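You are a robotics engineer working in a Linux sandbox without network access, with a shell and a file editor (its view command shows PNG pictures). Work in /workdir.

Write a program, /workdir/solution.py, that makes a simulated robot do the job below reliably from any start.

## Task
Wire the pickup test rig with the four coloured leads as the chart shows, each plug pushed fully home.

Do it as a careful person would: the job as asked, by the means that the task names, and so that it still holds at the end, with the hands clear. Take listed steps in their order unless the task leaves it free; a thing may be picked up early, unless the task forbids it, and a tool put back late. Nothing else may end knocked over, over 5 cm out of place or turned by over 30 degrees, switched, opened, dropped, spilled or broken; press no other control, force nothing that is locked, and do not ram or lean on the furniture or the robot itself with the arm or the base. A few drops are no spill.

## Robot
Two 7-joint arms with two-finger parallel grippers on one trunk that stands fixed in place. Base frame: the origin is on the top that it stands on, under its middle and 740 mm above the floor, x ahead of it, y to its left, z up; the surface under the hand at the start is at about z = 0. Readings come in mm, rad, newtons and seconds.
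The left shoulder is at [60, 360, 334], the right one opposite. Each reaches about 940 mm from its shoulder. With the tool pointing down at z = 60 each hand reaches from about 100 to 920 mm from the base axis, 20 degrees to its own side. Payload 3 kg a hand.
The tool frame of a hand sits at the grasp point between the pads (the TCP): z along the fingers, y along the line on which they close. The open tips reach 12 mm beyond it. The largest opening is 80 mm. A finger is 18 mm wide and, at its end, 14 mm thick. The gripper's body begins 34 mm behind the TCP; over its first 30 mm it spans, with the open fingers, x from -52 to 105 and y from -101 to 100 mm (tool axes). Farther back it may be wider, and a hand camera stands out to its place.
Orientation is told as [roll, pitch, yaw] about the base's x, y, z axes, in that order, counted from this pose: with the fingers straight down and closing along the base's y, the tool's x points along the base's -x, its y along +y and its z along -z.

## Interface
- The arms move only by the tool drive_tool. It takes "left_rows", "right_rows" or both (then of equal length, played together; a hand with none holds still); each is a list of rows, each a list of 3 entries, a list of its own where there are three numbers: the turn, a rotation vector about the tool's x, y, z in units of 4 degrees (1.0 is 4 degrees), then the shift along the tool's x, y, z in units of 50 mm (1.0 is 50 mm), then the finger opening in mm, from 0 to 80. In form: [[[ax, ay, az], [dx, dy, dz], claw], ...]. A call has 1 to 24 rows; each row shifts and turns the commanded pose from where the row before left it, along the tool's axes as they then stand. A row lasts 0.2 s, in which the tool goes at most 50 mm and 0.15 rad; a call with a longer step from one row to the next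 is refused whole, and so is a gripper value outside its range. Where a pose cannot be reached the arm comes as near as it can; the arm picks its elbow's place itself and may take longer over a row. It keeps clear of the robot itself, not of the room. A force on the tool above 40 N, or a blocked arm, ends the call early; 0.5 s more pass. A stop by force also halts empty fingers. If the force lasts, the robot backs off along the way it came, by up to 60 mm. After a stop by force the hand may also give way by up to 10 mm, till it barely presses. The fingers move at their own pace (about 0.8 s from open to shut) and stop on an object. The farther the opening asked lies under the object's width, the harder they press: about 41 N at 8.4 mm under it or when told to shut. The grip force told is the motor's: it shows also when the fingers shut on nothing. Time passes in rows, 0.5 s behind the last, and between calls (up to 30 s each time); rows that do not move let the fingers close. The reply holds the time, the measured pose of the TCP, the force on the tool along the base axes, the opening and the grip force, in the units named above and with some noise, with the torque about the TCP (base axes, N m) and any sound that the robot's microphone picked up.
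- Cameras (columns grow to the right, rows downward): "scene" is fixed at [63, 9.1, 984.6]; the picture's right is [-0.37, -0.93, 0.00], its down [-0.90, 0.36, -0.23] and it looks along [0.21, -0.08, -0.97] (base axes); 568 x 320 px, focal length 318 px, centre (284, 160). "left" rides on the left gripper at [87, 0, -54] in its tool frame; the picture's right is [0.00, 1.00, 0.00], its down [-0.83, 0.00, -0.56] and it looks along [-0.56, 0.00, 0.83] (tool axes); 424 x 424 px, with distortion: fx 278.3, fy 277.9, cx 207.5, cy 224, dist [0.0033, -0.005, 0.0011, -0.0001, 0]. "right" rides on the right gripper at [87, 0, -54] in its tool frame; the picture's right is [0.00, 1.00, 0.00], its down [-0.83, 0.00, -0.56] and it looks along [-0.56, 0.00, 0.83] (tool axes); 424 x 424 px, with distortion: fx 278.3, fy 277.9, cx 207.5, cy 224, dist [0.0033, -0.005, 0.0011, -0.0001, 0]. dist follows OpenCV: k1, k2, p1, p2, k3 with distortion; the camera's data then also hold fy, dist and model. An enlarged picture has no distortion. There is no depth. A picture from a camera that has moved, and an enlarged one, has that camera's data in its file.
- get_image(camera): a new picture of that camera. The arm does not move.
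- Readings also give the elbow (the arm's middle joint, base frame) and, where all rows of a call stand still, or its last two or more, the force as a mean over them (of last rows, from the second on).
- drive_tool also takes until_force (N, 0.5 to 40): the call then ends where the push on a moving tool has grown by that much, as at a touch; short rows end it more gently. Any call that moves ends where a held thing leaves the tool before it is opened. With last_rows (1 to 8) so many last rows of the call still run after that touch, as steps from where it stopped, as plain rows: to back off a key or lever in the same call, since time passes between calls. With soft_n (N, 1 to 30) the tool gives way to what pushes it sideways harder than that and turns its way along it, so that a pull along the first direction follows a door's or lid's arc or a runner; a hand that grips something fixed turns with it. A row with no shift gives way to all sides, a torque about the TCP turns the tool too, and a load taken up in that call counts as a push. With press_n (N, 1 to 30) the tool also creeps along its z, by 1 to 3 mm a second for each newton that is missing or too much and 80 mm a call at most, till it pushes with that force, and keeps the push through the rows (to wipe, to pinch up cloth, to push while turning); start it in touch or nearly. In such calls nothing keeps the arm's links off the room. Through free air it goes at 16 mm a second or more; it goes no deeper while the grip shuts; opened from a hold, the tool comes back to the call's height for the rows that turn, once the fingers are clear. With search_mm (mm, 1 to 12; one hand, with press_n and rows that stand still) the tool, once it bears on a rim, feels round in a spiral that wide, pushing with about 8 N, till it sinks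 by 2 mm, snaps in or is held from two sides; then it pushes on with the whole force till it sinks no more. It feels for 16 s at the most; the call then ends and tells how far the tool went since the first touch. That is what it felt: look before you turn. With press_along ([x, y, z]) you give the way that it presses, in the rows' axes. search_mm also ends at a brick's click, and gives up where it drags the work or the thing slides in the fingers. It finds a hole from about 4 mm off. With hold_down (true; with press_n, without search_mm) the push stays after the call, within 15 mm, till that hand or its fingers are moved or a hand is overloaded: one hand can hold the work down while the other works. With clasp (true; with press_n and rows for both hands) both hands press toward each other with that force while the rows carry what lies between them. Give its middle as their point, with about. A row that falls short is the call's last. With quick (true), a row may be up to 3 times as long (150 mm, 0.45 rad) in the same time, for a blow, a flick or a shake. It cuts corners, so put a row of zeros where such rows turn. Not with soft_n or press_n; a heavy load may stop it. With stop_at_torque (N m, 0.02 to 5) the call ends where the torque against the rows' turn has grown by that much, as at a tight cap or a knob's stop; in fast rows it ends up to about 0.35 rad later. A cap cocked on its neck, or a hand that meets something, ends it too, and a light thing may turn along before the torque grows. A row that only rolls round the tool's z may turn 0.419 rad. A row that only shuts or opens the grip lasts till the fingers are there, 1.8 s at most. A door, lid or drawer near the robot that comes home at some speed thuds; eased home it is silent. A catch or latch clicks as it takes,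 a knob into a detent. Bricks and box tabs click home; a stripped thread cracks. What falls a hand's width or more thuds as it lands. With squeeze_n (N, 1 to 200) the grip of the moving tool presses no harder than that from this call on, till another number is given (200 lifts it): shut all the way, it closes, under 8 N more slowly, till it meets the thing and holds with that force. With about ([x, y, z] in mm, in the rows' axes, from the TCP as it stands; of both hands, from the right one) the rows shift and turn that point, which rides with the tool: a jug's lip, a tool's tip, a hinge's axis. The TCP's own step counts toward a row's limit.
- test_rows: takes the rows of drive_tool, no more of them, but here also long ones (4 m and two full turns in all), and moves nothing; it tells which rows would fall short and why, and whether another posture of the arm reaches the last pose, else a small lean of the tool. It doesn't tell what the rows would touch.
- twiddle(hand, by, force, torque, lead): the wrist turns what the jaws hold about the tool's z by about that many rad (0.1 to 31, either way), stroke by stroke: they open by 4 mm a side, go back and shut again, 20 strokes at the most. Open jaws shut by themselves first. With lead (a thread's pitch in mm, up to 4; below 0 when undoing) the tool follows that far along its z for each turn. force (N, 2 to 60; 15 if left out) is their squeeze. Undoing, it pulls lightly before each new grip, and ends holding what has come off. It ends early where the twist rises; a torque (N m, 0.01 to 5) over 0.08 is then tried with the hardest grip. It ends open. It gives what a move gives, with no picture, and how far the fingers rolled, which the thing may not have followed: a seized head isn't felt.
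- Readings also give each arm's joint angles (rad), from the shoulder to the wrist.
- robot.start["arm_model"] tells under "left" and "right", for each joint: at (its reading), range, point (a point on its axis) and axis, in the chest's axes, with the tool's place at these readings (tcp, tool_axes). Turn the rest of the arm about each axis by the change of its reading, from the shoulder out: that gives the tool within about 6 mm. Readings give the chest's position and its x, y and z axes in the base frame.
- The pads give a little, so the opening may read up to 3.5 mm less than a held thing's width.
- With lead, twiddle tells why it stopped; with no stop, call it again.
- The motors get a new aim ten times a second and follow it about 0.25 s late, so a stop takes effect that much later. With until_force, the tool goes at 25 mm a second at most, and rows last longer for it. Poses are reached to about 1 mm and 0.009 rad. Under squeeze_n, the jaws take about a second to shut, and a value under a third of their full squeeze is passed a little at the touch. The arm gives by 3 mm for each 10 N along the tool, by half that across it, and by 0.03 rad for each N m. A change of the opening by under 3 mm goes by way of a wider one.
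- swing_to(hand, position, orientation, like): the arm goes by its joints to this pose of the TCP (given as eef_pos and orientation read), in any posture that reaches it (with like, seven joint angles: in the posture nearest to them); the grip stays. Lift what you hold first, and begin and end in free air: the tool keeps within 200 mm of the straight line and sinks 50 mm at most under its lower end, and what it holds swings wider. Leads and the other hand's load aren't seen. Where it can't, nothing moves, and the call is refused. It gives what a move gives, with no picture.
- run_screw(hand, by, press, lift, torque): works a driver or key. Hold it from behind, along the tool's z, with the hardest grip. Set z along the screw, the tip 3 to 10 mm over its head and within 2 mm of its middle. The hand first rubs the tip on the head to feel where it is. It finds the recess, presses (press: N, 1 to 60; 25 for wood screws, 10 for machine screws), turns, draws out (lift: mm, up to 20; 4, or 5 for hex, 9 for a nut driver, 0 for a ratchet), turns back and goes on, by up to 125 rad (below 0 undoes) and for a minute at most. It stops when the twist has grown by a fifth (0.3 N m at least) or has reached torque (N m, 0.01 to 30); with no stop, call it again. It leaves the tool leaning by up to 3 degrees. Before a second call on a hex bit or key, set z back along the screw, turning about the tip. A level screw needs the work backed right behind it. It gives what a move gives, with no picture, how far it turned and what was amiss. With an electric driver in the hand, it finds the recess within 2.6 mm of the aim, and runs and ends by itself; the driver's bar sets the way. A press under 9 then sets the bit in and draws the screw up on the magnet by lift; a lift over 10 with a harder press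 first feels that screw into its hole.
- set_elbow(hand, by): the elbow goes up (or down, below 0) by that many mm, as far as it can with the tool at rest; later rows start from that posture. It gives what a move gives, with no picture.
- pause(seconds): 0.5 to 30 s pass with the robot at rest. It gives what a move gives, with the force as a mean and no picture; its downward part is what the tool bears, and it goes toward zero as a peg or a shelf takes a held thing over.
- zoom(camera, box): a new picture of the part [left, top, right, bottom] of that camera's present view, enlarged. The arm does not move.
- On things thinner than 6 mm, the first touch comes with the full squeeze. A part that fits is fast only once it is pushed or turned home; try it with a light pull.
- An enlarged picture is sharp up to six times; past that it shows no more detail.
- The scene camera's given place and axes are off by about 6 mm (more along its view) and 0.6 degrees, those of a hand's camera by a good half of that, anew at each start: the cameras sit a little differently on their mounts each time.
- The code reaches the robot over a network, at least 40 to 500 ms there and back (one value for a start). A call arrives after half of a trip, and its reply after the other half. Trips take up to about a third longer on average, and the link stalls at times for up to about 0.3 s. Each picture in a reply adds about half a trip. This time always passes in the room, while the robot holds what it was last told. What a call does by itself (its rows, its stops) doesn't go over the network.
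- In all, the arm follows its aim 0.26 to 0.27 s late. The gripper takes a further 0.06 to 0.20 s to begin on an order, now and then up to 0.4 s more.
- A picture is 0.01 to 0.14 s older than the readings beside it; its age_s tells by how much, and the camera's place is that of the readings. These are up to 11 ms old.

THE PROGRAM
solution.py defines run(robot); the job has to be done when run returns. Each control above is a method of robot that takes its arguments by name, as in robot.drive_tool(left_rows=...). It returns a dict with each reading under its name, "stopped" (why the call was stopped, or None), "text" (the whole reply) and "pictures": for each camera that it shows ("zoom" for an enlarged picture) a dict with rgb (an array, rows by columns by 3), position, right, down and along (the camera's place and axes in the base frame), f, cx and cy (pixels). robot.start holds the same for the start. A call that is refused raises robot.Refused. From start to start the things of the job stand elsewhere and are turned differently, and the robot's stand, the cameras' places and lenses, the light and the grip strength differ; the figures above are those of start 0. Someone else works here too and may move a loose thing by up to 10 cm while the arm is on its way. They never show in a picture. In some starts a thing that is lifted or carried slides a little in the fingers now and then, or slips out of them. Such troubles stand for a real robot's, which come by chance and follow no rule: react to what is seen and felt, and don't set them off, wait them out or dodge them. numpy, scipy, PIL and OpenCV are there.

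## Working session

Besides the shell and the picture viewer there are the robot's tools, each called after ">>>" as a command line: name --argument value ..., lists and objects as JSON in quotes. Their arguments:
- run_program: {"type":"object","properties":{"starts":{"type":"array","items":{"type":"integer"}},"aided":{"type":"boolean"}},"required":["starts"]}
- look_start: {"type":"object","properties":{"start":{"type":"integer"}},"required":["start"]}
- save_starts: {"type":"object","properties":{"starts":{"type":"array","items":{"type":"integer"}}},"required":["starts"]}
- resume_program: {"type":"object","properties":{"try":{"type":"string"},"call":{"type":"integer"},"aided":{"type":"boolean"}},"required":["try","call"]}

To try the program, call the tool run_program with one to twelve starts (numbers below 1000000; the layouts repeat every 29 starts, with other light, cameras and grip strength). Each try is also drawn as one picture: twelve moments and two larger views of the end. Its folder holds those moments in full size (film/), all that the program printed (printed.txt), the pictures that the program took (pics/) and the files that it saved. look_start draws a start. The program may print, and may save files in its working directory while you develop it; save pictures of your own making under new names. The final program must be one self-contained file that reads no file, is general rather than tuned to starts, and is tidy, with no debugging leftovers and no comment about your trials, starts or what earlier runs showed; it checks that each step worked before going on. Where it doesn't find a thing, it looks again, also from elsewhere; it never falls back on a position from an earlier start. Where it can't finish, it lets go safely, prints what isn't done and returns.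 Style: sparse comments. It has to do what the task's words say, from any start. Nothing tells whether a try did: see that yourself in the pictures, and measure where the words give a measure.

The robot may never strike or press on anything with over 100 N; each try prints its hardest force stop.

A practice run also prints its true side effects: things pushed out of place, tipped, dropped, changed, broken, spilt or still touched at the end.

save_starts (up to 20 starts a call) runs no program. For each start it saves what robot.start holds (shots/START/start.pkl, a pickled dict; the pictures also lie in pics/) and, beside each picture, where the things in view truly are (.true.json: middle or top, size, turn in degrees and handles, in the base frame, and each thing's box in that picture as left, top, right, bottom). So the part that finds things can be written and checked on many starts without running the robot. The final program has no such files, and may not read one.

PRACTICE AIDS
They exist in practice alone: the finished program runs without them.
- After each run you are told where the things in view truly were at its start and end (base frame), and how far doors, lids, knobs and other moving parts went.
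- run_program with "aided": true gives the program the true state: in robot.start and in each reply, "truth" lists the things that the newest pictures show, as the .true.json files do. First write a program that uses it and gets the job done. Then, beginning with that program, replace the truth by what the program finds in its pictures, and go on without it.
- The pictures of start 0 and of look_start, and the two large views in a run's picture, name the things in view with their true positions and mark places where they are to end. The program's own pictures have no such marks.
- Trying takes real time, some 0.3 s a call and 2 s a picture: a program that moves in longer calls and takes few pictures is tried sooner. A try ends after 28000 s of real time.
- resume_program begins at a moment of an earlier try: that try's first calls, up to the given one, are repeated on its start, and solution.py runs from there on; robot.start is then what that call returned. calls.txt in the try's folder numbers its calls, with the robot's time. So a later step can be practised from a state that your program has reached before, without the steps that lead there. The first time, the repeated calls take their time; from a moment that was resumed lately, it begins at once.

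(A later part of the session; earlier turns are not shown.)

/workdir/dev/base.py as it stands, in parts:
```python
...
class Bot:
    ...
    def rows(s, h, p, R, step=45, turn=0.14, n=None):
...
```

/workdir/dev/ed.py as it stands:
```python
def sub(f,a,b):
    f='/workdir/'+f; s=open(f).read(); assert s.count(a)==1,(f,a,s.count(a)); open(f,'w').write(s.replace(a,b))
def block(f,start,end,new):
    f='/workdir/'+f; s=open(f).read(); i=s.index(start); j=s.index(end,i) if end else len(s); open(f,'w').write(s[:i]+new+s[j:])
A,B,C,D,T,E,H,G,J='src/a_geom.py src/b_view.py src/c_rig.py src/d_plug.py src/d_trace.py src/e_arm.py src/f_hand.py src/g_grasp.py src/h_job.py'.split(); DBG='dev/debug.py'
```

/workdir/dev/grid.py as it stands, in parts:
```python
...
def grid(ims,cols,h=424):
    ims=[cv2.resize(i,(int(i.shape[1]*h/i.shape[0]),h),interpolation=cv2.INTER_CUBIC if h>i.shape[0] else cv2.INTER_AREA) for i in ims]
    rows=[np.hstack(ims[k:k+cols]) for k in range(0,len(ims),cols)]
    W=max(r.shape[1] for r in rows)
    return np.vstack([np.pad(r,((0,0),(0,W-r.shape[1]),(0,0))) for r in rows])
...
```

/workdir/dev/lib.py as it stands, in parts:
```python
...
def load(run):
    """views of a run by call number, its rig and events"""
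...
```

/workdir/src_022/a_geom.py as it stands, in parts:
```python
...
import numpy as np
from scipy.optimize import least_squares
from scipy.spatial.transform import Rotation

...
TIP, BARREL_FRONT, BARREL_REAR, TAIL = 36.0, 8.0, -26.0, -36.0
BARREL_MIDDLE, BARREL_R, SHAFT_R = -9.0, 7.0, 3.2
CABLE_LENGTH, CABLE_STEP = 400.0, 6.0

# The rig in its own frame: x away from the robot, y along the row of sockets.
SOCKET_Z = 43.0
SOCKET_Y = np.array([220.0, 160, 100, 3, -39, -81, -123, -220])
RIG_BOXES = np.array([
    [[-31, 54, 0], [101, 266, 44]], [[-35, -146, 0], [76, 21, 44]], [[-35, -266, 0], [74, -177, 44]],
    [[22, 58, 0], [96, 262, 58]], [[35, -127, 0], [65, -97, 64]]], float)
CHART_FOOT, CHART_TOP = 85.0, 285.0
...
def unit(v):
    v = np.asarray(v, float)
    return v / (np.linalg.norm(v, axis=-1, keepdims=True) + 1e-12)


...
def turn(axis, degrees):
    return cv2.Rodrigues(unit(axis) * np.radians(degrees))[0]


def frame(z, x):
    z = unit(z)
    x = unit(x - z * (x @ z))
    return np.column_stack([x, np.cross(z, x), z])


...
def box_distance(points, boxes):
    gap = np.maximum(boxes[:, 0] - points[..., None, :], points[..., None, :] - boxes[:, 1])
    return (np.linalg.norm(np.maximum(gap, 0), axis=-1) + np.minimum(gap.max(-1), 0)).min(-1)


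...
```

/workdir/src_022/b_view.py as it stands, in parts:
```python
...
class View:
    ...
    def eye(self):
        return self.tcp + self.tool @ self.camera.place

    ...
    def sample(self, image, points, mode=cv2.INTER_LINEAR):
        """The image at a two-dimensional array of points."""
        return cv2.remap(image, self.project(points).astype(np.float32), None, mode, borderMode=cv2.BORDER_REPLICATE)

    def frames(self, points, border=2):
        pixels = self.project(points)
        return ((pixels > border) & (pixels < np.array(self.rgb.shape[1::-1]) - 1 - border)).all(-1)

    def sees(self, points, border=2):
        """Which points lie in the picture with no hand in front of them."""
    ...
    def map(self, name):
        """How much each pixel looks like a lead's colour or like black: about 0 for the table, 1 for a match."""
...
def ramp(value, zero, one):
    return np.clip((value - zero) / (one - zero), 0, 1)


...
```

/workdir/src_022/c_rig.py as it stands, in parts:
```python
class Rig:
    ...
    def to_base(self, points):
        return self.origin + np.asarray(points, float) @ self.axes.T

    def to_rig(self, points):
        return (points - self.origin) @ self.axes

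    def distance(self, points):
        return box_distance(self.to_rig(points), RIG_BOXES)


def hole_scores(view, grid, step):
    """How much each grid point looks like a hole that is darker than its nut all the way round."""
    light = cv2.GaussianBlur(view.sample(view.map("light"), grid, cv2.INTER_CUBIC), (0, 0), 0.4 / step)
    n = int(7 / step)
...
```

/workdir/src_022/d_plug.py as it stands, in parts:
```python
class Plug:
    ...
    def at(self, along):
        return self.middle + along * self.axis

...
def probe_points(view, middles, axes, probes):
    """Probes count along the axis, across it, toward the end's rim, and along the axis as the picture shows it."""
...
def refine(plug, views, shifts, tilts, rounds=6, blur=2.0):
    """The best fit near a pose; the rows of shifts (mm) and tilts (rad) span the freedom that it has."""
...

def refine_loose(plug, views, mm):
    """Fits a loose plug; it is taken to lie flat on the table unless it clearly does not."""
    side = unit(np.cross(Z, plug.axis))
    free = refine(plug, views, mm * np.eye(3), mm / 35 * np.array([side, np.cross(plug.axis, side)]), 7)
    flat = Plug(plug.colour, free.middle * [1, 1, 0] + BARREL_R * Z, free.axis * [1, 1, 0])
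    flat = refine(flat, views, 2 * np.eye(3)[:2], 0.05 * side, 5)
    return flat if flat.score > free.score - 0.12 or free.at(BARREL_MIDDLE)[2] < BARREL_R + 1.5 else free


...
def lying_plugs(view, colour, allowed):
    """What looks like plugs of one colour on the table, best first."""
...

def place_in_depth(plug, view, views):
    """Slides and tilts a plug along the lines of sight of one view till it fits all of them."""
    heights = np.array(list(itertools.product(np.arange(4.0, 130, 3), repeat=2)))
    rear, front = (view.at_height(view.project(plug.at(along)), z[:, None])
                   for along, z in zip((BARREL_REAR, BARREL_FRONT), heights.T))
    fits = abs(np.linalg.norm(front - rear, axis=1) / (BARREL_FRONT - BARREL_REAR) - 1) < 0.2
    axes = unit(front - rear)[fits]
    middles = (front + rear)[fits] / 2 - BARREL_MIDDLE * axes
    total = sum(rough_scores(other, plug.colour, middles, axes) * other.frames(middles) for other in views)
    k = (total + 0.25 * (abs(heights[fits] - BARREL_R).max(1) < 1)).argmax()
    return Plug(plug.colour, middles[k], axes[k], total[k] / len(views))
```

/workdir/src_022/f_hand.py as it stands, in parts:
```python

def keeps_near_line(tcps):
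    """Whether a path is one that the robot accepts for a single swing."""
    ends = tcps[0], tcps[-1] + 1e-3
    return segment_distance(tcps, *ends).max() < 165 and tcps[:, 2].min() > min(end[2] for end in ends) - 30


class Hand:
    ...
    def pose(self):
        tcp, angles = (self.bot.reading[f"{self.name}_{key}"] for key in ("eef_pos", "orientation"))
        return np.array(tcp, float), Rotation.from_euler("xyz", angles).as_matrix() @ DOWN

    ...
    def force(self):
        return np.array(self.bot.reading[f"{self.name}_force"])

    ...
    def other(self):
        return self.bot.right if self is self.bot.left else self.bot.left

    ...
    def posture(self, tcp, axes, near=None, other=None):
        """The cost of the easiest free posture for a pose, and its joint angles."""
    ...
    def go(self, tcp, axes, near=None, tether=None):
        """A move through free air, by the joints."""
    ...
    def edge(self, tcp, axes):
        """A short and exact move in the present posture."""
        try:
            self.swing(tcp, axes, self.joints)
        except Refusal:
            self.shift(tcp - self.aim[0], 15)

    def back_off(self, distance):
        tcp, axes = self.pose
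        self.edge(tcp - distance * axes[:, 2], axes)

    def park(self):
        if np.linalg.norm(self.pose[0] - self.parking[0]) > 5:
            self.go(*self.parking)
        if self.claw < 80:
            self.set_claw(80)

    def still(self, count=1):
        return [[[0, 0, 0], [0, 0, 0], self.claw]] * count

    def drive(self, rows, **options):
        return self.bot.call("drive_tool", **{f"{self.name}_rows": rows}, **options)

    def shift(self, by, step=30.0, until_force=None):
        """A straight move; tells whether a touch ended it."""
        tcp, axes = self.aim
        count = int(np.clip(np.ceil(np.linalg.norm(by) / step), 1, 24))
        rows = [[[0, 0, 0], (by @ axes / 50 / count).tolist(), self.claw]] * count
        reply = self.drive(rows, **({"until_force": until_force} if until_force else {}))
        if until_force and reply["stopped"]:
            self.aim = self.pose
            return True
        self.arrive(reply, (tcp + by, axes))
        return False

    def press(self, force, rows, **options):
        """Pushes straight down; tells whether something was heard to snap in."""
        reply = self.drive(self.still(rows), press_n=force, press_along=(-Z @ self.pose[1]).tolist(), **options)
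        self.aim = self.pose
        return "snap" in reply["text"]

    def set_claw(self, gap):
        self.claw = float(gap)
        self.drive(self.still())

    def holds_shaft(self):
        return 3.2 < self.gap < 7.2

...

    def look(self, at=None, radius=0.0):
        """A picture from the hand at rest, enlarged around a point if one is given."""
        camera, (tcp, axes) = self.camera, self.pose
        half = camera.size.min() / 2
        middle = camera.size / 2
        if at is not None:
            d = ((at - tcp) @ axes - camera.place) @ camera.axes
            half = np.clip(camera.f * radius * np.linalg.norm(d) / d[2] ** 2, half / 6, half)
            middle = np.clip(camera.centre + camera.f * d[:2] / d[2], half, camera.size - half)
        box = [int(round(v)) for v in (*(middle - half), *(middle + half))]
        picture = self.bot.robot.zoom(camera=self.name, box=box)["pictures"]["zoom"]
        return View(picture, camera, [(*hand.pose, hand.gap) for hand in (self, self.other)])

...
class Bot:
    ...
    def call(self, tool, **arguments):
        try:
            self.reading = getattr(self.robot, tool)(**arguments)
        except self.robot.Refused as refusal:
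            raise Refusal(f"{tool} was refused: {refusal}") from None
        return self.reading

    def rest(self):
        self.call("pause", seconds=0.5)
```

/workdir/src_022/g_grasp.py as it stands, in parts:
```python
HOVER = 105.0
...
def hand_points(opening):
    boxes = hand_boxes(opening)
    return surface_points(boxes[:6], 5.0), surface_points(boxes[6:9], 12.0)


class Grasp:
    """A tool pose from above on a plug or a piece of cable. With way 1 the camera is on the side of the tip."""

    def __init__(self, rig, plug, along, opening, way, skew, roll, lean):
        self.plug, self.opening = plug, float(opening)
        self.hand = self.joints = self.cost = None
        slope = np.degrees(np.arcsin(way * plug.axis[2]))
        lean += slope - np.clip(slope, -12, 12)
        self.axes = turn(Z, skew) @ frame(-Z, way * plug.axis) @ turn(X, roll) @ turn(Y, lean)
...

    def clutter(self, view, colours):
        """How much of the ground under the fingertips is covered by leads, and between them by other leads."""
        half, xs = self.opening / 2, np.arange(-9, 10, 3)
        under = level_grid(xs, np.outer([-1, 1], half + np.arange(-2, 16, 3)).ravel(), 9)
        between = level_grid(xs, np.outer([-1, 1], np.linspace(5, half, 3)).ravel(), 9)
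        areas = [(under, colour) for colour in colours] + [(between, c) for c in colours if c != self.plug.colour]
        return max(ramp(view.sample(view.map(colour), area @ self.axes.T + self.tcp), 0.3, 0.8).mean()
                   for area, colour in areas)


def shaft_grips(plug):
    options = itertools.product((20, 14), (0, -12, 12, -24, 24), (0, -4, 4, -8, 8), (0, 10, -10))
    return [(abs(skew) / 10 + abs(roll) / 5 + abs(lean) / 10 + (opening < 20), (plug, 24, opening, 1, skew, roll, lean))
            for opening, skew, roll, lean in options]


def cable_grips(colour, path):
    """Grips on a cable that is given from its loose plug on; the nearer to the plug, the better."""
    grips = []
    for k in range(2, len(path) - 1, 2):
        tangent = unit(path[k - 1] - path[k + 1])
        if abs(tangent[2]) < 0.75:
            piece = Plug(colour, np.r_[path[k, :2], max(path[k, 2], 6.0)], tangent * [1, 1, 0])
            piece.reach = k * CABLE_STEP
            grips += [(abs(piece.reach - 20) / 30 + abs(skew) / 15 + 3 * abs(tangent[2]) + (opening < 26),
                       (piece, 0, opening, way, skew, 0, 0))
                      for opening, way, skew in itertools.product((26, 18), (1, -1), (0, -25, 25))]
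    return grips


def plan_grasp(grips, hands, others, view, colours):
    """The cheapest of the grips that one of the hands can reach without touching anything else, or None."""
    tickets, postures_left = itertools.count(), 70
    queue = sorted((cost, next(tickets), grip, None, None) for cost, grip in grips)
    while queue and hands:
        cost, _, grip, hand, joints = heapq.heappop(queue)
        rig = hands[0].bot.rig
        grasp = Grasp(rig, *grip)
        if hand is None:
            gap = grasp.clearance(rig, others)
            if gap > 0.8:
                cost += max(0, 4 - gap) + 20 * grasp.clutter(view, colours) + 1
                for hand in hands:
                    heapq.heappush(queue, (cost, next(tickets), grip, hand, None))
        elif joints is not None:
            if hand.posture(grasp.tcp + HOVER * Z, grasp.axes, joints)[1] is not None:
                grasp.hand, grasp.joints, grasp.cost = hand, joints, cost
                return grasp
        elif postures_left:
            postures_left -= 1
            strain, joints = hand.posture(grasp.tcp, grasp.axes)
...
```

View /workdir/v/t.png

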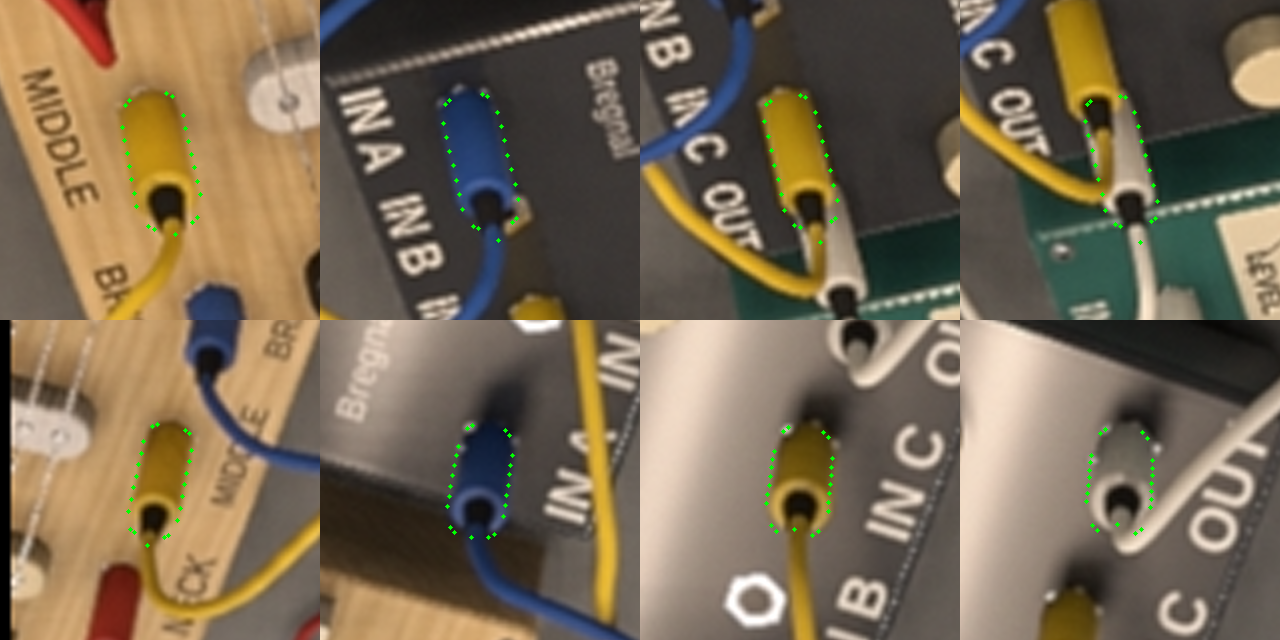

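```bash
cd /workdir && cat >> src/d_plug.py <<'E'


def standing_height(home, views):
    """How far a plug in a socket stands above its home, or None if it is not there."""
    heights = np.arange(-3, 26, 0.25)
    ring = [[BARREL_REAR, 5.7 * np.sin(a), -5.7 * np.cos(a), 0] for a in np.radians(np.arange(-90, 91, 30))]
    relief = [[BARREL_REAR - s, n, -r, 0] for s, r in ((1, 3.6), (3, 3.4), (5, 3.0)) for n in (-1.5, 0, 1.5)]
    side = [[s, n, -6, 0] for s in (-22, -14, -6, 2) for n in (-3, 3)]
    total = 0
    for view in views:
        points = probe_points(view, home.middle + heights[:, None] * Z, np.tile(-Z, (len(heights), 1)),
                              np.array(ring + relief + side, float))
        light, colour = (view.sample(view.map(name), points) for name in ("light", home.colour))
        a, b = len(ring), len(ring) + len(relief)
        contrast = light[:, :a].mean(1) - light[:, a:b].mean(1)
        total = total + np.array([contrast, ramp(colour[:, :a], 0, 0.6).mean(1), ramp(colour[:, b:], 0, 0.6).mean(1)])
    return heights, total / len(views)
E
cat > dev/t20.py <<'E'
exec(open('/workdir/dev/lib.py').read())
R=collections.defaultdict(list); N=collections.defaultdict(list)
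W={"white": (7, 6), "yellow": (1, 5), "blue": (3, 2), "red": (0, 4)}
for s in (0,2,7,8,13,16,17,21):
    V,rig,E=load(f'022_start{s}')
    ks=[k for k in V if V[k].meta['tag']=='step']
    for a,b in zip(ks[::2],ks[1::2]):
        for col,kk in W.items():
            for k in kk:
                home=Plug(col,rig.sockets[k]*[1,1,0]+51*Z,-Z)
                T=[t for t in V[a].meta['truth']+V[b].meta['truth'] if t[0]==col and np.linalg.norm(np.array(t[1])-home.middle)<3]
                vs=[v for v in (V[a],V[b]) if v.sees(np.array([home.at(0),home.at(-60)])).all()]
                if not vs: continue
                hs,t=standing_height(home,vs)
                i=(t[0]+0.5*t[1]).argmax()
                (R if T else N)[k].append((hs[i],*t[:,i]))
for k in range(8):
    a=np.array(R[k]); print(k,len(a),'h',np.percentile(a[:,0],[0,10,50,90,100]),'min',a[:,1:].min(0),'med',np.median(a[:,1:],0),'absent max',np.array(N[k])[:,1:].max(0))
E
python3 dev/t20.py
```

```text
0 15 h [-3. -3. -3. -3. -3.] min [0.51 0.36 0.88] med [0.58 0.46 0.93] absent max [0.41 0.   0.  ]
1 48 h [-3. -3. -3. -3. -3.] min [0.37 0.44 0.89] med [0.58 0.67 0.97] absent max [0.25 0.3  0.48]
2 26 h [-3.   -3.   -3.   -2.62 -2.5 ] min [0.45 0.21 0.77] med [0.58 0.31 0.82] absent max [0.54 0.   0.  ]
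3 37 h [-3. -3. -3. -3. -3.] min [0.27 0.66 0.88] med [0.43 0.81 0.97] absent max [0.17 0.   0.  ]
4 7 h [-3. -3. -3. -3. -3.] min [0.31 0.58 0.75] med [0.38 0.65 0.91] absent max [0.36 0.   0.  ]
5 29 h [-3. -3. -3. -3. -3.] min [0.29 0.32 0.84] med [0.5  0.43 0.95] absent max [0.48 0.   0.  ]
6 75 h [-3.   -3.   -3.   -3.   25.75] min [0.02 0.21 0.18] med [0.37 0.47 0.42] absent max [0.13 0.4  0.42]
7 75 h [-3.   -3.   -3.   -3.   25.75] min [0.07 0.34 0.37] med [0.36 0.56 0.54] absent max [0.02 0.47 0.49]
```

```bash
cd /workdir && sed -i 's/heights = np.arange(-3, 26, 0.25)/heights = np.arange(-12, 26, 0.25)/' src/d_plug.py && python3 dev/t20.py && python3 - <<'E'
exec(open('/workdir/dev/lib.py').read())
# side profile of lying plugs from close views
V,rig,E=load('022_start13')
v=V[[k for k in V if V[k].meta['tag']=='pick'][2]]
p=lying_plugs(v,'yellow',lambda q:np.ones(len(q),bool))[0]; p=refine(p,[v],np.eye(3)[:2],0.03*np.cross(Z,p.axis),4,1.3)
print(p.middle,[t for t in v.meta['truth'] if t[0]=='yellow'])
s=np.arange(-45,45,.1); n=np.arange(-12,12,.1); side=unit(np.cross(p.axis,p.middle-v.eye))
g=p.middle+s[None,:,None]*p.axis+n[:,None,None]*side
im=v.sample(v.rgb,g,cv2.INTER_CUBIC)[...,::-1].copy()
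for t in (-36,-26,8,36): cv2.line(im,(int((t+45)*10),0),(int((t+45)*10),239),(0,255,0),1)
cv2.imwrite('v/t.png',im)
E
```

```text
0 15 h [-10.5  -10.4   -9.25  -7.4   -6.  ] min [0.65 0.8  0.89] med [0.69 0.92 0.94] absent max [0.41 0.   0.  ]
1 48 h [-11.75 -10.5   -9.38  -7.92  -6.75] min [0.8  0.75 0.93] med [0.9  0.89 1.  ] absent max [0.25 0.48 0.5 ]
2 26 h [-12.   -12.   -10.62  -9.25  -8.25] min [0.63 0.67 0.98] med [0.7  0.76 1.  ] absent max [0.54 0.   0.  ]
3 37 h [-12.   -11.25 -10.25  -6.05  -4.  ] min [0.59 0.77 0.89] med [0.66 0.92 1.  ] absent max [0.21 0.   0.  ]
4 7 h [-11.   -10.7   -9.75  -6.9   -6.75] min [0.61 0.75 0.75] med [0.65 0.8  0.97] absent max [0.43 0.   0.  ]
5 29 h [-11.25 -11.   -10.    -7.7   -7.5 ] min [0.81 0.88 0.94] med [0.93 0.94 1.  ] absent max [0.48 0.   0.  ]
6 75 h [-12.   -11.5  -10.    -7.45  -5.  ] min [0.56 0.27 0.18] med [0.92 0.57 0.45] absent max [0.13 0.4  0.42]
7 75 h [-11.75 -11.    -9.25  -5.75  -4.5 ] min [0.45 0.45 0.39] med [0.62 0.7  0.59] absent max [0.04 0.48 0.49]
[351.99  16.13   7.  ] [('yellow', [314.0, 6.0, 7.0], 90), ('yellow', [353.0, 15.0, 7.0], 90)]
```

View /workdir/v/t.png

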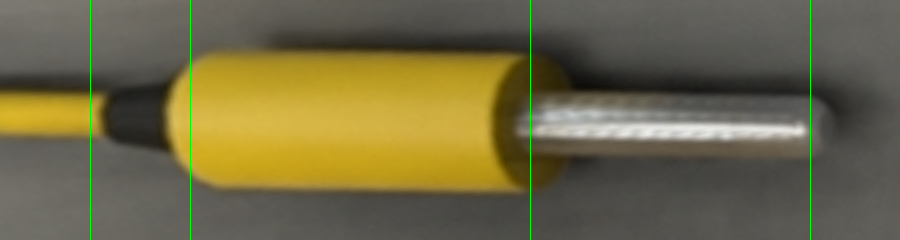

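```bash
cd /workdir && python3 - <<'E'
exec(open('dev/ed.py').read())
sub(D,"-5.7 * np.cos(a)","5.7 * np.cos(a)")
sub(D,"[BARREL_REAR - s, n, -r, 0] for s, r in ((1, 3.6), (3, 3.4), (5, 3.0))","[BARREL_REAR - s, n, r, 0] for s, r in ((1, 3.0), (3, 2.5), (5, 2.0))")
sub(D,"[s, n, -6, 0]","[s, n, 6, 0]")
E
python3 dev/t20.py
```

```text
0 15 h [-4.25 -4.15 -3.5  -2.75 -1.75] min [0.99 0.84 0.89] med [1.11 0.91 1.  ] absent max [0.17 0.   0.  ]
1 48 h [-4.   -3.75 -2.75 -2.   -1.25] min [1.17 0.84 0.94] med [1.4 0.9 1. ] absent max [0.27 0.49 0.48]
2 26 h [-4.5  -4.   -3.38 -1.75 -1.25] min [0.94 0.77 0.93] med [1.08 0.84 0.97] absent max [0.57 0.   0.  ]
3 37 h [-4.25 -4.   -3.   -1.9  -1.  ] min [0.88 0.88 0.8 ] med [1. 1. 1.] absent max [0.29 0.   0.  ]
4 7 h [-4.25 -3.95 -3.5  -3.   -3.  ] min [1.   0.77 0.72] med [1.05 0.93 0.93] absent max [0.5 0.  0. ]
5 29 h [-4.5  -4.05 -3.5  -2.   -2.  ] min [1.22 0.86 0.94] med [1.39 0.88 0.99] absent max [0.49 0.   0.  ]
6 75 h [-5.   -4.25 -3.5  -2.   -1.5 ] min [1.16 0.57 0.05] med [1.5  0.86 0.33] absent max [0.16 0.44 0.55]
7 75 h [-6.25 -5.   -3.75 -2.5  -1.75] min [0.87 0.38 0.28] med [1.36 0.8  0.48] absent max [0.14 0.48 0.5 ]
```

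```bash
cd /workdir && python3 - <<'E'
exec(open('/workdir/dev/lib.py').read())
ims=[]
for s in (2,7,13,21):
    V,rig,E=load(f'022_start{s}')
    ks=[k for k in V if V[k].meta['tag']=='survey']
    k0=[i for i,k in enumerate(ks) if abs(V[k].tcp[2]-360)<3][0]
    for k in ks[k0:k0+3]:
        ims.append(V[k].rgb[::-1,::-1,::-1].copy())
cv2.imwrite('v/t.png',grid(ims,6,280))
for s in range(0,29,1):
    T=json.load(open(sorted(glob.glob(f'/workdir/shots/{s}/pics/*.true.json'))[0])); 
    for f in glob.glob(f'/workdir/shots/{s}/pics/*.true.json'):
        T=json.load(open(f)); T=T.get('things',T) if isinstance(T,dict) else T
        c=[t for t in T if 'chart' in t['name']]
        if c: print(s,c[0]['centre'],c[0].get('yaw'),end='; '); last=c[0]; break
print(last)
E
```

```text
0 [612.0, -164.0, 133.0] -91.0; 1 [629.0, 18.0, 133.0] -91.0; 2 [597.0, -196.0, 133.0] -92.0; 3 [615.0, -77.0, 133.0] -91.0; 4 [616.0, -89.0, 133.0] -86.0; 5 [620.0, -62.0, 133.0] -87.0; 6 [621.0, -17.0, 133.0] -94.0; 7 [547.0, -165.0, 133.0] -95.0; 8 [612.0, -139.0, 133.0] -94.0; 9 [626.0, -42.0, 133.0] -91.0; 10 [627.0, -77.0, 133.0] -92.0; 11 [615.0, -126.0, 133.0] -89.0; 12 [628.0, -66.0, 133.0] -91.0; 13 [613.0, 6.0, 133.0] -88.0; 14 [618.0, -74.0, 133.0] -91.0; 15 [602.0, -122.0, 133.0] -92.0; 16 [626.0, -144.0, 133.0] -89.0; 17 [617.0, -187.0, 133.0] -93.0; 18 [623.0, -69.0, 133.0] -92.0; 19 [621.0, -123.0, 133.0] -88.0; 20 [617.0, -116.0, 133.0] -92.0; 21 [604.0, -63.0, 133.0] -93.0; 22 [607.0, -138.0, 133.0] -91.0; 23 [612.0, -17.0, 133.0] -88.0; 24 [597.0, -121.0, 133.0] -96.0; 25 [628.0, -55.0, 133.0] -93.0; 26 [616.0, -95.0, 133.0] -95.0; 27 [609.0, -28.0, 133.0] -92.0; 28 [602.0, -140.0, 133.0] -96.0; {'name': 'wiring chart', 'centre': [602.0, -140.0, 133.0], 'size': [420.0, 183.0, 265.0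], 'yaw': -96.0, 'tilt': 0, 'foot_top_z': [0.0, 265.0], 'box': [192, 0, 326, 98]}
```

View /workdir/v/t.png

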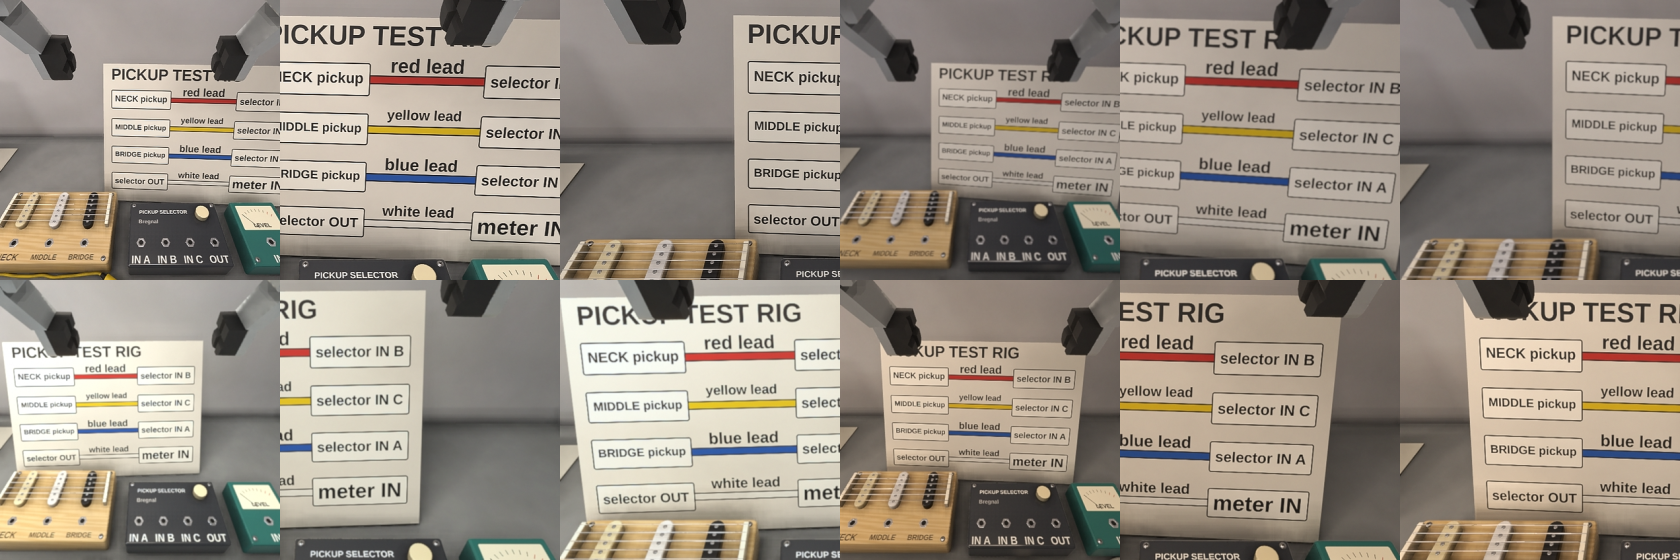

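```bash
cd /workdir && cat > src/d_chart.py <<'E'


def chart_points(rig, ys, ups):
    """Points on the plane in which the chart leans behind the boxes, as seen from the front."""
    up, y = np.meshgrid(ups, ys, indexing="ij")
    return rig.to_base(np.stack([CHART_FOOT + 30 + 0.53 * up, y, 0.85 * up], -1))


def chart_middle(view, rig):
    """Where along the rig the chart's coloured bars stand, or None."""
    ys = np.arange(-400.0, 400, 2)
    grid = chart_points(rig, ys, np.arange(50.0, 330, 2))
    bars = sum((view.sample(view.map(colour), grid) * view.frames(grid)).max(0) > 0.6
               for colour in ("red", "yellow", "blue"))
    return np.median(ys[bars >= 2]) if (bars >= 2).sum() > 20 else None


def word_shape(ink):
    """A line of text, cut to its ink and brought to a standard size and contrast."""
    x, y, width, height = cv2.boundingRect((ink > 0.5 * np.percentile(ink, 97)).astype(np.uint8))
    shape = cv2.resize(ink[y:y + height, x:x + width], (160, 20), interpolation=cv2.INTER_AREA)
    shape = cv2.GaussianBlur(shape, (0, 0), 0.8)
    return shape / (np.percentile(shape, 95) + 1e-6)


def printed(text):
    page = Image.new("L", (900, 160))
    ImageDraw.Draw(page).text((20, 20), text, 255, ImageFont.load_default(80), stroke_width=2)
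    return word_shape(np.asarray(page, np.float32))


def mismatch(seen, model):
    """The difference of two lines of text, with the columns of one stretched to suit the other."""
    costs = ((seen[:, :, None] - model[:, None]) ** 2).mean(0)
    total = np.r_[costs[0, :3], np.full(costs.shape[1] - 3, np.inf)]
    for cost in costs[1:]:
        before = np.r_[np.inf, np.inf, total]
        total = cost + np.min([total + 0.06, before[1:-1], before[:-2] + 0.06], 0)
    return total[-3:].min()


def chart_labels(view, rig, middle):
    """The framed labels on the chart, each with its place, its text and the colour of the bar that ends at it."""
    grid = chart_points(rig, middle + np.arange(260.0, -260, -0.5), np.arange(340.0, -20, -0.5))
    light = view.sample(view.map("light"), grid, cv2.INTER_CUBIC)
    ink = cv2.morphologyEx(light, cv2.MORPH_BLACKHAT, np.ones((21, 21)))
    paper = ((ink < 0.08) & view.frames(grid)).astype(np.uint8)
    labels = []
    for contour in cv2.findContours(paper, cv2.RETR_LIST, cv2.CHAIN_APPROX_SIMPLE)[0]:
        corners = cv2.boxPoints(cv2.minAreaRect(contour))
        corners = corners[np.argsort(np.arctan2(*(corners - corners.mean(0)).T[::-1]))]
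        width, height = np.linalg.norm(corners[[1, 3]] - corners[0], axis=1)
        if 190 < width < 330 and 50 < height < 110 and cv2.contourArea(contour) > 0.85 * width * height:
            flatten = cv2.getAffineTransform(corners[:3], np.float32([[-5, -8], [245, -8], [245, 68]]))
            text = word_shape(cv2.warpAffine(1 - np.exp(-ink), flatten, (240, 60)))
            end = corners[[1, 2] if corners[:, 0].mean() < light.shape[1] / 2 else [0, 3]].mean(0)
            bar = grid[tuple((end + np.outer([20, 30, 40], unit(end - corners.mean(0)))).T[::-1].astype(int))][None]
            shares = {c: view.sample(view.map(c), bar).mean() if c != "white" else 0.3 for c in COLOURS}
            labels.append((corners.mean(0), text, max(shares, key=shares.get)))
    return labels
E
python3 - <<'E'
exec(open('dev/ed.py').read())
sub(A,"from scipy.optimize import least_squares\n","from PIL import Image, ImageDraw, ImageFont\nfrom scipy.optimize import least_squares, linear_sum_assignment\n")
sub(A,"SOCKET_Z = 43.0\n",'''SOCKET_NAMES = ["NECK pickup", "MIDDLE pickup", "BRIDGE pickup", "selector IN A", "selector IN B", "selector IN C",
                "selector OUT", "meter IN"]
SOCKET_Z, HOME_Z = 43.0, 51.0
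''')
sub(A,"CABLE_LENGTH, CABLE_STEP = 400.0, 6.0\n",'CABLE_LENGTH, CABLE_STEP = 400.0, 6.0\nCOLOURS = ["white", "yellow", "red", "blue"]\n')
E
cat > dev/t21.py <<'E'
exec(open('/workdir/dev/lib.py').read())
M=[printed(n) for n in SOCKET_NAMES]; rows=[]; cnt=collections.Counter(); marg=collections.defaultdict(list)
for run in sorted(glob.glob('runs/02[0-2]_start*')):
    try: V,rig,E=load(run[5:])
    except Exception as e: continue
    ks=[k for k in V if V[k].meta['tag']=='survey' and abs(V[k].tcp[2]-360)<3]
    if not ks: continue
    mid=chart_middle(V[ks[0]],rig); out=[]
    for k in ks:
        L=chart_labels(V[k],rig,mid); out.append(len(L))
        if k==ks[0]: continue
        for p,t,c in L:
            m=np.array([mismatch(t,x) for x in M]); o=np.argsort(m); cnt[(c,SOCKET_NAMES[o[0]])]+=1; marg[SOCKET_NAMES[o[0]]].append((m[o[0]],m[o[1]]-m[o[0]])); rows.append(t)
    print(run[5:],round(mid+rig.origin[1]),out,end='; ')
print(cnt)
for n,v in marg.items(): print(n,np.min(v,0),np.max(v,0))
cv2.imwrite('v/t.png',cv2.resize(np.clip(np.hstack([np.vstack(M),np.vstack(rows[:8]),np.vstack(rows[20:28])]),0,1)*255,None,fx=2,fy=2))
E
python3 dev/t21.py
```

```text
020_start0 -165 [8, 4, 4]; 020_start1 17 [8, 4, 4]; 020_start13 7 [6, 4, 4]; 020_start3 -78 [8, 4, 4]; 020_start8 -140 [6, 4, 4]; 022_start0 -166 [8, 4, 4]; 022_start13 7 [6, 4, 4]; 022_start16 -144 [5, 4, 4]; 022_start17 -187 [7, 4, 4]; 022_start2 -203 [7, 7, 4]; 022_start21 -63 [8, 4, 4]; 022_start7 -170 [3, 4, 4]; 022_start8 -141 [4, 4, 4]; Counter({('white', 'selector OUT'): 14, ('white', 'meter IN'): 13, ('blue', 'BRIDGE pickup'): 13, ('yellow', 'MIDDLE pickup'): 13, ('red', 'NECK pickup'): 13, ('blue', 'selector IN A'): 12, ('yellow', 'selector IN C'): 12, ('red', 'selector IN B'): 12, ('blue', 'selector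 IN B'): 1, ('yellow', 'selector IN B'): 1, ('white', 'BRIDGE pickup'): 1, ('white', 'MIDDLE pickup'): 1, ('white', 'NECK pickup'): 1})
meter IN [2.49 9.33] [ 7.39 14.28]
selector IN A [3.23 2.31] [4.23 2.68]
selector IN C [3.04 1.66] [4.7  1.94]
selector IN B [2.78 0.53] [9.6 2.5]
selector OUT [3.32 4.71] [7.04 7.89]
BRIDGE pickup [2.69 1.18] [5.97 4.87]
MIDDLE pickup [2.56 0.99] [5.65 4.34]
NECK pickup [2.61 3.98] [6.41 5.53][ WARN:0@31.806] global loadsave.cpp:1063 imwrite_ Unsupported depth image for selected encoder is fallbacked to CV_8U.
```

```bash
cd /workdir && python3 - <<'E'
exec(open('dev/ed.py').read())
CH='src/d_chart.py'
block(CH,"def chart_labels",None,'''def chart_labels(view, rig, middle, side):
    """The framed labels on one side of the chart, each as its text and the colour of the bar that ends at it."""
    grid = chart_points(rig, middle + 130 * side + np.arange(130.0, -130, -0.5), np.arange(340.0, -20, -0.5))
    ink = cv2.morphologyEx(view.sample(view.map("light"), grid, cv2.INTER_CUBIC), cv2.MORPH_BLACKHAT, np.ones((21, 21)))
    paper = ((ink < 0.08) & view.frames(grid)).astype(np.uint8)
    labels = []
    for contour in cv2.findContours(paper, cv2.RETR_LIST, cv2.CHAIN_APPROX_SIMPLE)[0]:
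        corners = cv2.boxPoints(cv2.minAreaRect(contour))
        corners = corners[np.argsort(np.arctan2(*(corners - corners.mean(0)).T[::-1]))]
        width, height = np.linalg.norm(corners[[1, 3]] - corners[0], axis=1)
        if 190 < width < 330 and 50 < height < 110 and cv2.contourArea(contour) > 0.85 * width * height:
            flatten = cv2.getAffineTransform(corners[:3], np.float32([[-5, -8], [245, -8], [245, 68]]))
            text = word_shape(cv2.warpAffine(1 - np.exp(-ink), flatten, (240, 60)))
            shares = {colour: cv2.warpAffine(view.sample(view.map(colour), grid), flatten, (290, 60))
                      for colour in COLOURS}
            labels.append((text, shares))
    return labels
''')
block(CH,"            shares = {colour: cv2.warp",None,'''            beside = cv2.transform(np.float32([[[120 + side * d, 30] for d in (140, 150, 160)]]),
                                   cv2.invertAffineTransform(flatten))[0].astype(int)
            bar = grid[beside[:, 1].clip(0, len(grid) - 1), beside[:, 0].clip(0, grid.shape[1] - 1)][None]
            shares = {c: 0.3 if c == "white" else view.sample(view.map(c), bar).mean() for c in COLOURS}
            labels.append((text, max(shares, key=shares.get)))
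    return labels


def read_chart(left, right):
    """The two sockets of each lead from the labels on both sides of the chart, or None if they make no sense."""
    if any(sorted(colour for _, colour in labels) != sorted(COLOURS) for labels in (left, right)):
        return None
    models = [printed(name) for name in SOCKET_NAMES]
    costs = np.array([[mismatch(text, model) for model in models] for text, _ in left + right])
    rows, sockets = linear_sum_assignment(costs)
    if (costs[rows, sockets] - costs.min(1)).max() > 0.5 or costs[rows, sockets].max() > 9:
        return None
    return {colour: [int(k) for k, (_, bar) in zip(sockets, left + right) if bar == colour] for colour in COLOURS}
''')

block(D,"def standing_height",None,'''def standing_height(home, views):
    """How far a plug in a socket stands above its home at least, or None if it is not there.

    It is known by its dark cable relief in the middle of the barrel's coloured end.
    """
    heights, face = np.arange(-4, 26, 0.25), BARREL_REAR + 3
    ring = [[face, 5.7 * np.sin(a), 5.7 * np.cos(a), 0] for a in np.radians(np.arange(-90, 91, 30))]
    relief = [[face - s, n, r, 0] for s, r in ((1, 3.0), (3, 2.5), (5, 2.0)) for n in (-1.5, 0, 1.5)]
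    found = []
    for view in views:
        points = probe_points(view, home.middle + heights[:, None] * Z, np.tile(-Z, (len(heights), 1)),
                              np.array(ring + relief, float))
        light, colour = (np.split(view.sample(view.map(name), points), [len(ring)], 1)
                         for name in ("light", home.colour))
        scores = (light[0].mean(1) - light[1].mean(1)) * (0.4 + 0.6 * ramp(colour[0].mean(1), 0, 0.3))
        scores *= view.sees(points).all(1)
        if scores.max() > 0.6:
            slant = np.linalg.norm(unit(home.middle - view.eye)[:2])
            found.append((scores.max() * slant, heights[scores.argmax()] - 1.2 / (slant + 0.01)))
    return max(found)[1] if found else None
''')

sub(C,'''        return box_distance(self.to_rig(points), RIG_BOXES)
''','''        return box_distance(self.to_rig(points), RIG_BOXES)

    def floor(self, points):
        """The height of the table or of the boxes' tops under these points."""
        return np.where(self.distance(points * [1, 1, 0] + 20 * Z) < 0, RIG_BOXES[0, 1, 2], 0.0)
''')
sub(D,'''def refine_loose(plug, views, mm):
    """Fits a loose plug; it is taken to lie flat on the table unless it clearly does not."""''','''def refine_loose(plug, views, rig, mm):
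    """Fits a loose plug; it is taken to lie flat unless it clearly does not."""''')
sub(D,'''    flat = Plug(plug.colour, free.middle * [1, 1, 0] + BARREL_R * Z, free.axis * [1, 1, 0])
''','''    rest = rig.floor(free.at(BARREL_MIDDLE)) * (free.middle[2] > 25) + BARREL_R
    flat = Plug(plug.colour, free.middle * [1, 1, 0] + rest * Z, free.axis * [1, 1, 0])
''')
sub(D,"free.at(BARREL_MIDDLE)[2] < BARREL_R + 1.5","free.at(BARREL_MIDDLE)[2] < rest + 1.5")
sub(D,"def place_in_depth(plug, view, views):","def place_in_depth(plug, view, views, rig):")
sub(D,'''    k = (total + 0.25 * (abs(heights[fits] - BARREL_R).max(1) < 1)).argmax()
''','''    above = heights[fits] - BARREL_R - rig.floor(middles)[:, None]
    k = (total + 0.25 * (abs(above).max(1) < 1.6) - 0.5 * (rig.distance(middles) < -3)).argmax()
''')

# hand
sub(H,'''def keeps_near_line''','''TRAVEL_Z = 205.0


def keeps_near_line''')
block(H,"    def back_off","    def park",'''    def back_off(self, distance):
        tcp, axes = self.pose
        self.edge(tcp - distance * axes[:, 2], axes)

    def sink(self, height):
        """Goes down to a height, on through cables that give way; tells whether it ended on something firm."""
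        for _ in range(3):
            before = self.aim[0][2]
            if not self.shift((height - before) * Z, 4, until_force=4):
                return False
            if self.pose[0][2] > before - 2.5 or self.pose[0][2] < height + 1:
                break
        return True

    def rise(self, height=TRAVEL_Z, aside=np.zeros(3), force=5):
        """Goes up, by default till the fingers clear the seated leads; tells whether nothing held the hand back."""
        goal = self.aim[0] * [1, 1, 0] + aside + height * Z
        for _ in range(2):
            if self.aim[0][2] > height - 5 or not self.shift(goal - self.aim[0], 12, until_force=force):
                return True
            if self.force[2] < -0.6 * force:
                break
        return False

    def clear_out(self):
        """Rises with empty fingers; where a cable has caught the hand, it sidles out from under it."""
        for way in (-X, Y * self.side - X, -Y * self.side, Y * self.side):
            if self.rise():
                return
            if self.aim[0][2] > 110:
                self.shift(-30 * Z, 10, until_force=5)
                self.set_claw(50)
            self.shift(40 * unit(way), 10, until_force=5)
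        self.rise(force=25)

''')
sub(H,'''        if np.linalg.norm(self.pose[0] - self.parking[0]) > 5:
''','''        if np.linalg.norm(self.pose[0] - self.parking[0]) > 5:
            self.clear_out()
''')
block(H,"    def holds_shaft","    def look",'''    def holds(self, width):
        return width - 3.4 < self.gap < width + 1

    def put_down(self):
        """Lowers the hand till it or its load touches, and lets go."""
        if self.aim[0][2] > 110:
            self.shift((100 - self.aim[0][2]) * Z, 12, until_force=8)
        self.sink(14)
        self.set_claw(self.gap + 10)

''')
sub(H,'''        return self.reading

    def rest(self):
        self.call("pause", seconds=0.5)
''','''        return self.reading
''')

block(G,"class Grasp","    def clutter",'''Grip = collections.namedtuple("Grip", "plug along width opening way skew roll lean reach", defaults=(0, 0, 0, 0))


class Grasp:
    """A tool pose from above on a plug or a piece of cable. With way 1 the camera is on the side of the tip."""

    def __init__(self, rig, grip):
        self.grip, self.plug, self.opening = grip, grip.plug, float(grip.opening)
        self.hand = self.joints = self.cost = None
        self.lengthwise = grip.skew == 90
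        slope = np.degrees(np.arcsin(grip.way * self.plug.axis[2]))
        self.axes = (turn(Z, grip.skew) @ frame(-Z, grip.way * self.plug.axis) @ turn(X, grip.roll)
                     @ turn(Y, grip.lean + slope - np.clip(slope, -12, 12)))
        held = self.plug.at(grip.along)
        lowest = held[2] + RELIEF_R if self.lengthwise else rig.floor(held) + 1.6
        tips = np.array([[x, y, 11.8] for x in (-7, 7) for y in (-self.opening / 2 - 14, self.opening / 2 + 14)])
        self.depth = max(1.5, ((tips @ self.axes[2]).min() + held[2] - lowest) / self.axes[2, 2])
        self.tcp = held - self.depth * self.axes[:, 2]
        self.leeway = 1.5 if self.lengthwise else 10.8 - self.depth

    def clearance(self, rig, others):
        fingers, body = (self.tcp + points @ self.axes.T for points in hand_points(self.opening))
        points = np.vstack([fingers, body])
        gap = min(rig.distance(points[points[:, 2] < 70]).min(initial=50), body[:, 2].min() - 16)
        if not self.lengthwise:
            gap = min(gap, self.plug.distance(fingers).min() + 1, 4 * (10.4 - self.depth))
        for other in others if gap > 0 else []:
            if np.linalg.norm(other.middle - self.tcp) < 170:
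                near = points[np.linalg.norm(points - other.middle, axis=1) < TIP + 10]
                gap = min(gap, other.distance(near).min(initial=50))
        return gap

''')
sub(G,'''        return max(ramp(view.sample(view.map(colour), area @ self.axes.T + self.tcp), 0.3, 0.8).mean()
                   for area, colour in areas)
''','''        return max(ramp(view.sample(view.map(colour), area @ self.axes.T + self.tcp), 0.3, 0.8).mean()
                   for area, colour in areas if not (self.lengthwise and colour == self.plug.colour))
''')
sub(G,"    def clutter(self, view, colours):","    def clutter(self, view):")
sub(G,"areas = [(under, colour) for colour in colours] + [(between, c) for c in colours if c != self.plug.colour]","areas = [(under, colour) for colour in COLOURS] + [(between, c) for c in COLOURS if c != self.plug.colour]")
block(G,"def shaft_grips",None,'''def shaft_grips(plug):
    """Grips from which the plug can be handed over, each with its cost."""
    options = itertools.product((20, 14), (0, -12, 12, -24, 24), (0, -4, 4, -8, 8), (0, 10, -10))
    return [(abs(skew) / 10 + abs(roll) / 5 + abs(lean) / 10 + (opening < 20),
             Grip(plug, 24, 2 * SHAFT_R, opening, 1, skew, roll, lean)) for opening, skew, roll, lean in options]


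def barrel_grips(plug):
    """Grips for moving a plug: across the barrel, or lengthwise on the top of its ends, which fits beside a box."""
    grips = [(abs(skew) / 10 + (opening < 26), Grip(plug, BARREL_MIDDLE, 2 * BARREL_R, opening, way, skew))
             for opening, way, skew in itertools.product((26, 21), (1, -1), (0, -15, 15))]
    for aside, way in itertools.product((0, -3, 3, -5, 5), (1, -1)) if abs(plug.axis[2]) < 0.12 else []:
        moved = Plug(plug.colour, plug.middle + aside * np.cross(Z, plug.axis), plug.axis)
        grips.append((2 + abs(aside) / 3, Grip(moved, BARREL_MIDDLE, BARREL_FRONT - BARREL_REAR, 44, way, 90)))
    return grips


def cable_grips(colour, path):
    """Grips on a cable that is given from its loose plug on; the nearer to the plug, the better."""
    grips = []
    for k in range(2, min(len(path) - 1, 34), 2):
        tangent = unit(path[k - 1] - path[k + 1])
        if abs(tangent[2]) < 0.75:
            piece, reach = Plug(colour, np.r_[path[k, :2], max(path[k, 2], 6.0)], tangent * [1, 1, 0]), k * CABLE_STEP
            grips += [(abs(reach - 20) / 20 + abs(skew) / 15 + 3 * abs(tangent[2]) + (opening < 26),
                       Grip(piece, 0, 2 * CABLE_R, opening, way, skew, reach=reach))
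                      for opening, way, skew in itertools.product((26, 18), (1, -1), (0, -25, 25))]
    return grips


def plan_grasp(grips, hands, others, view):
    """The cheapest of the grips that one of the hands can reach without touching anything else, or None."""
    tickets, postures_left = itertools.count(), 70
    queue = sorted((cost, next(tickets), grip, None, None) for cost, grip in grips)
    while queue and hands:
        cost, _, grip, hand, joints = heapq.heappop(queue)
        rig = hands[0].bot.rig
        grasp = Grasp(rig, grip)
        if hand is None:
            gap = grasp.clearance(rig, others)
            if gap > 0.8:
                cost += max(0, 4 - gap) + 20 * grasp.clutter(view) + 1
                for hand in hands:
                    heapq.heappush(queue, (cost, next(tickets), grip, hand, None))
        elif joints is not None:
            if all(hand.posture(grasp.tcp + up * Z, grasp.axes, joints)[0] < 30 for up in (HOVER, TRAVEL_Z - 13)):
                grasp.hand, grasp.joints, grasp.cost = hand, joints, cost
                return grasp
        elif postures_left:
            postures_left -= 1
            strain, joints = hand.posture(grasp.tcp, grasp.axes)
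            if joints is not None:
                cost += strain + 0.25 * (joints[6] + 0.8) ** 2 - 1
                heapq.heappush(queue, (cost, next(tickets), grip, hand, joints))
    return None
''')
sub(A,"BARREL_MIDDLE, BARREL_R, SHAFT_R = -9.0, 7.0, 3.2","BARREL_MIDDLE, BARREL_R, SHAFT_R, RELIEF_R, CABLE_R = -9.0, 7.0, 3.2, 4.3, 2.2")
E
```

```text
(no output)
```

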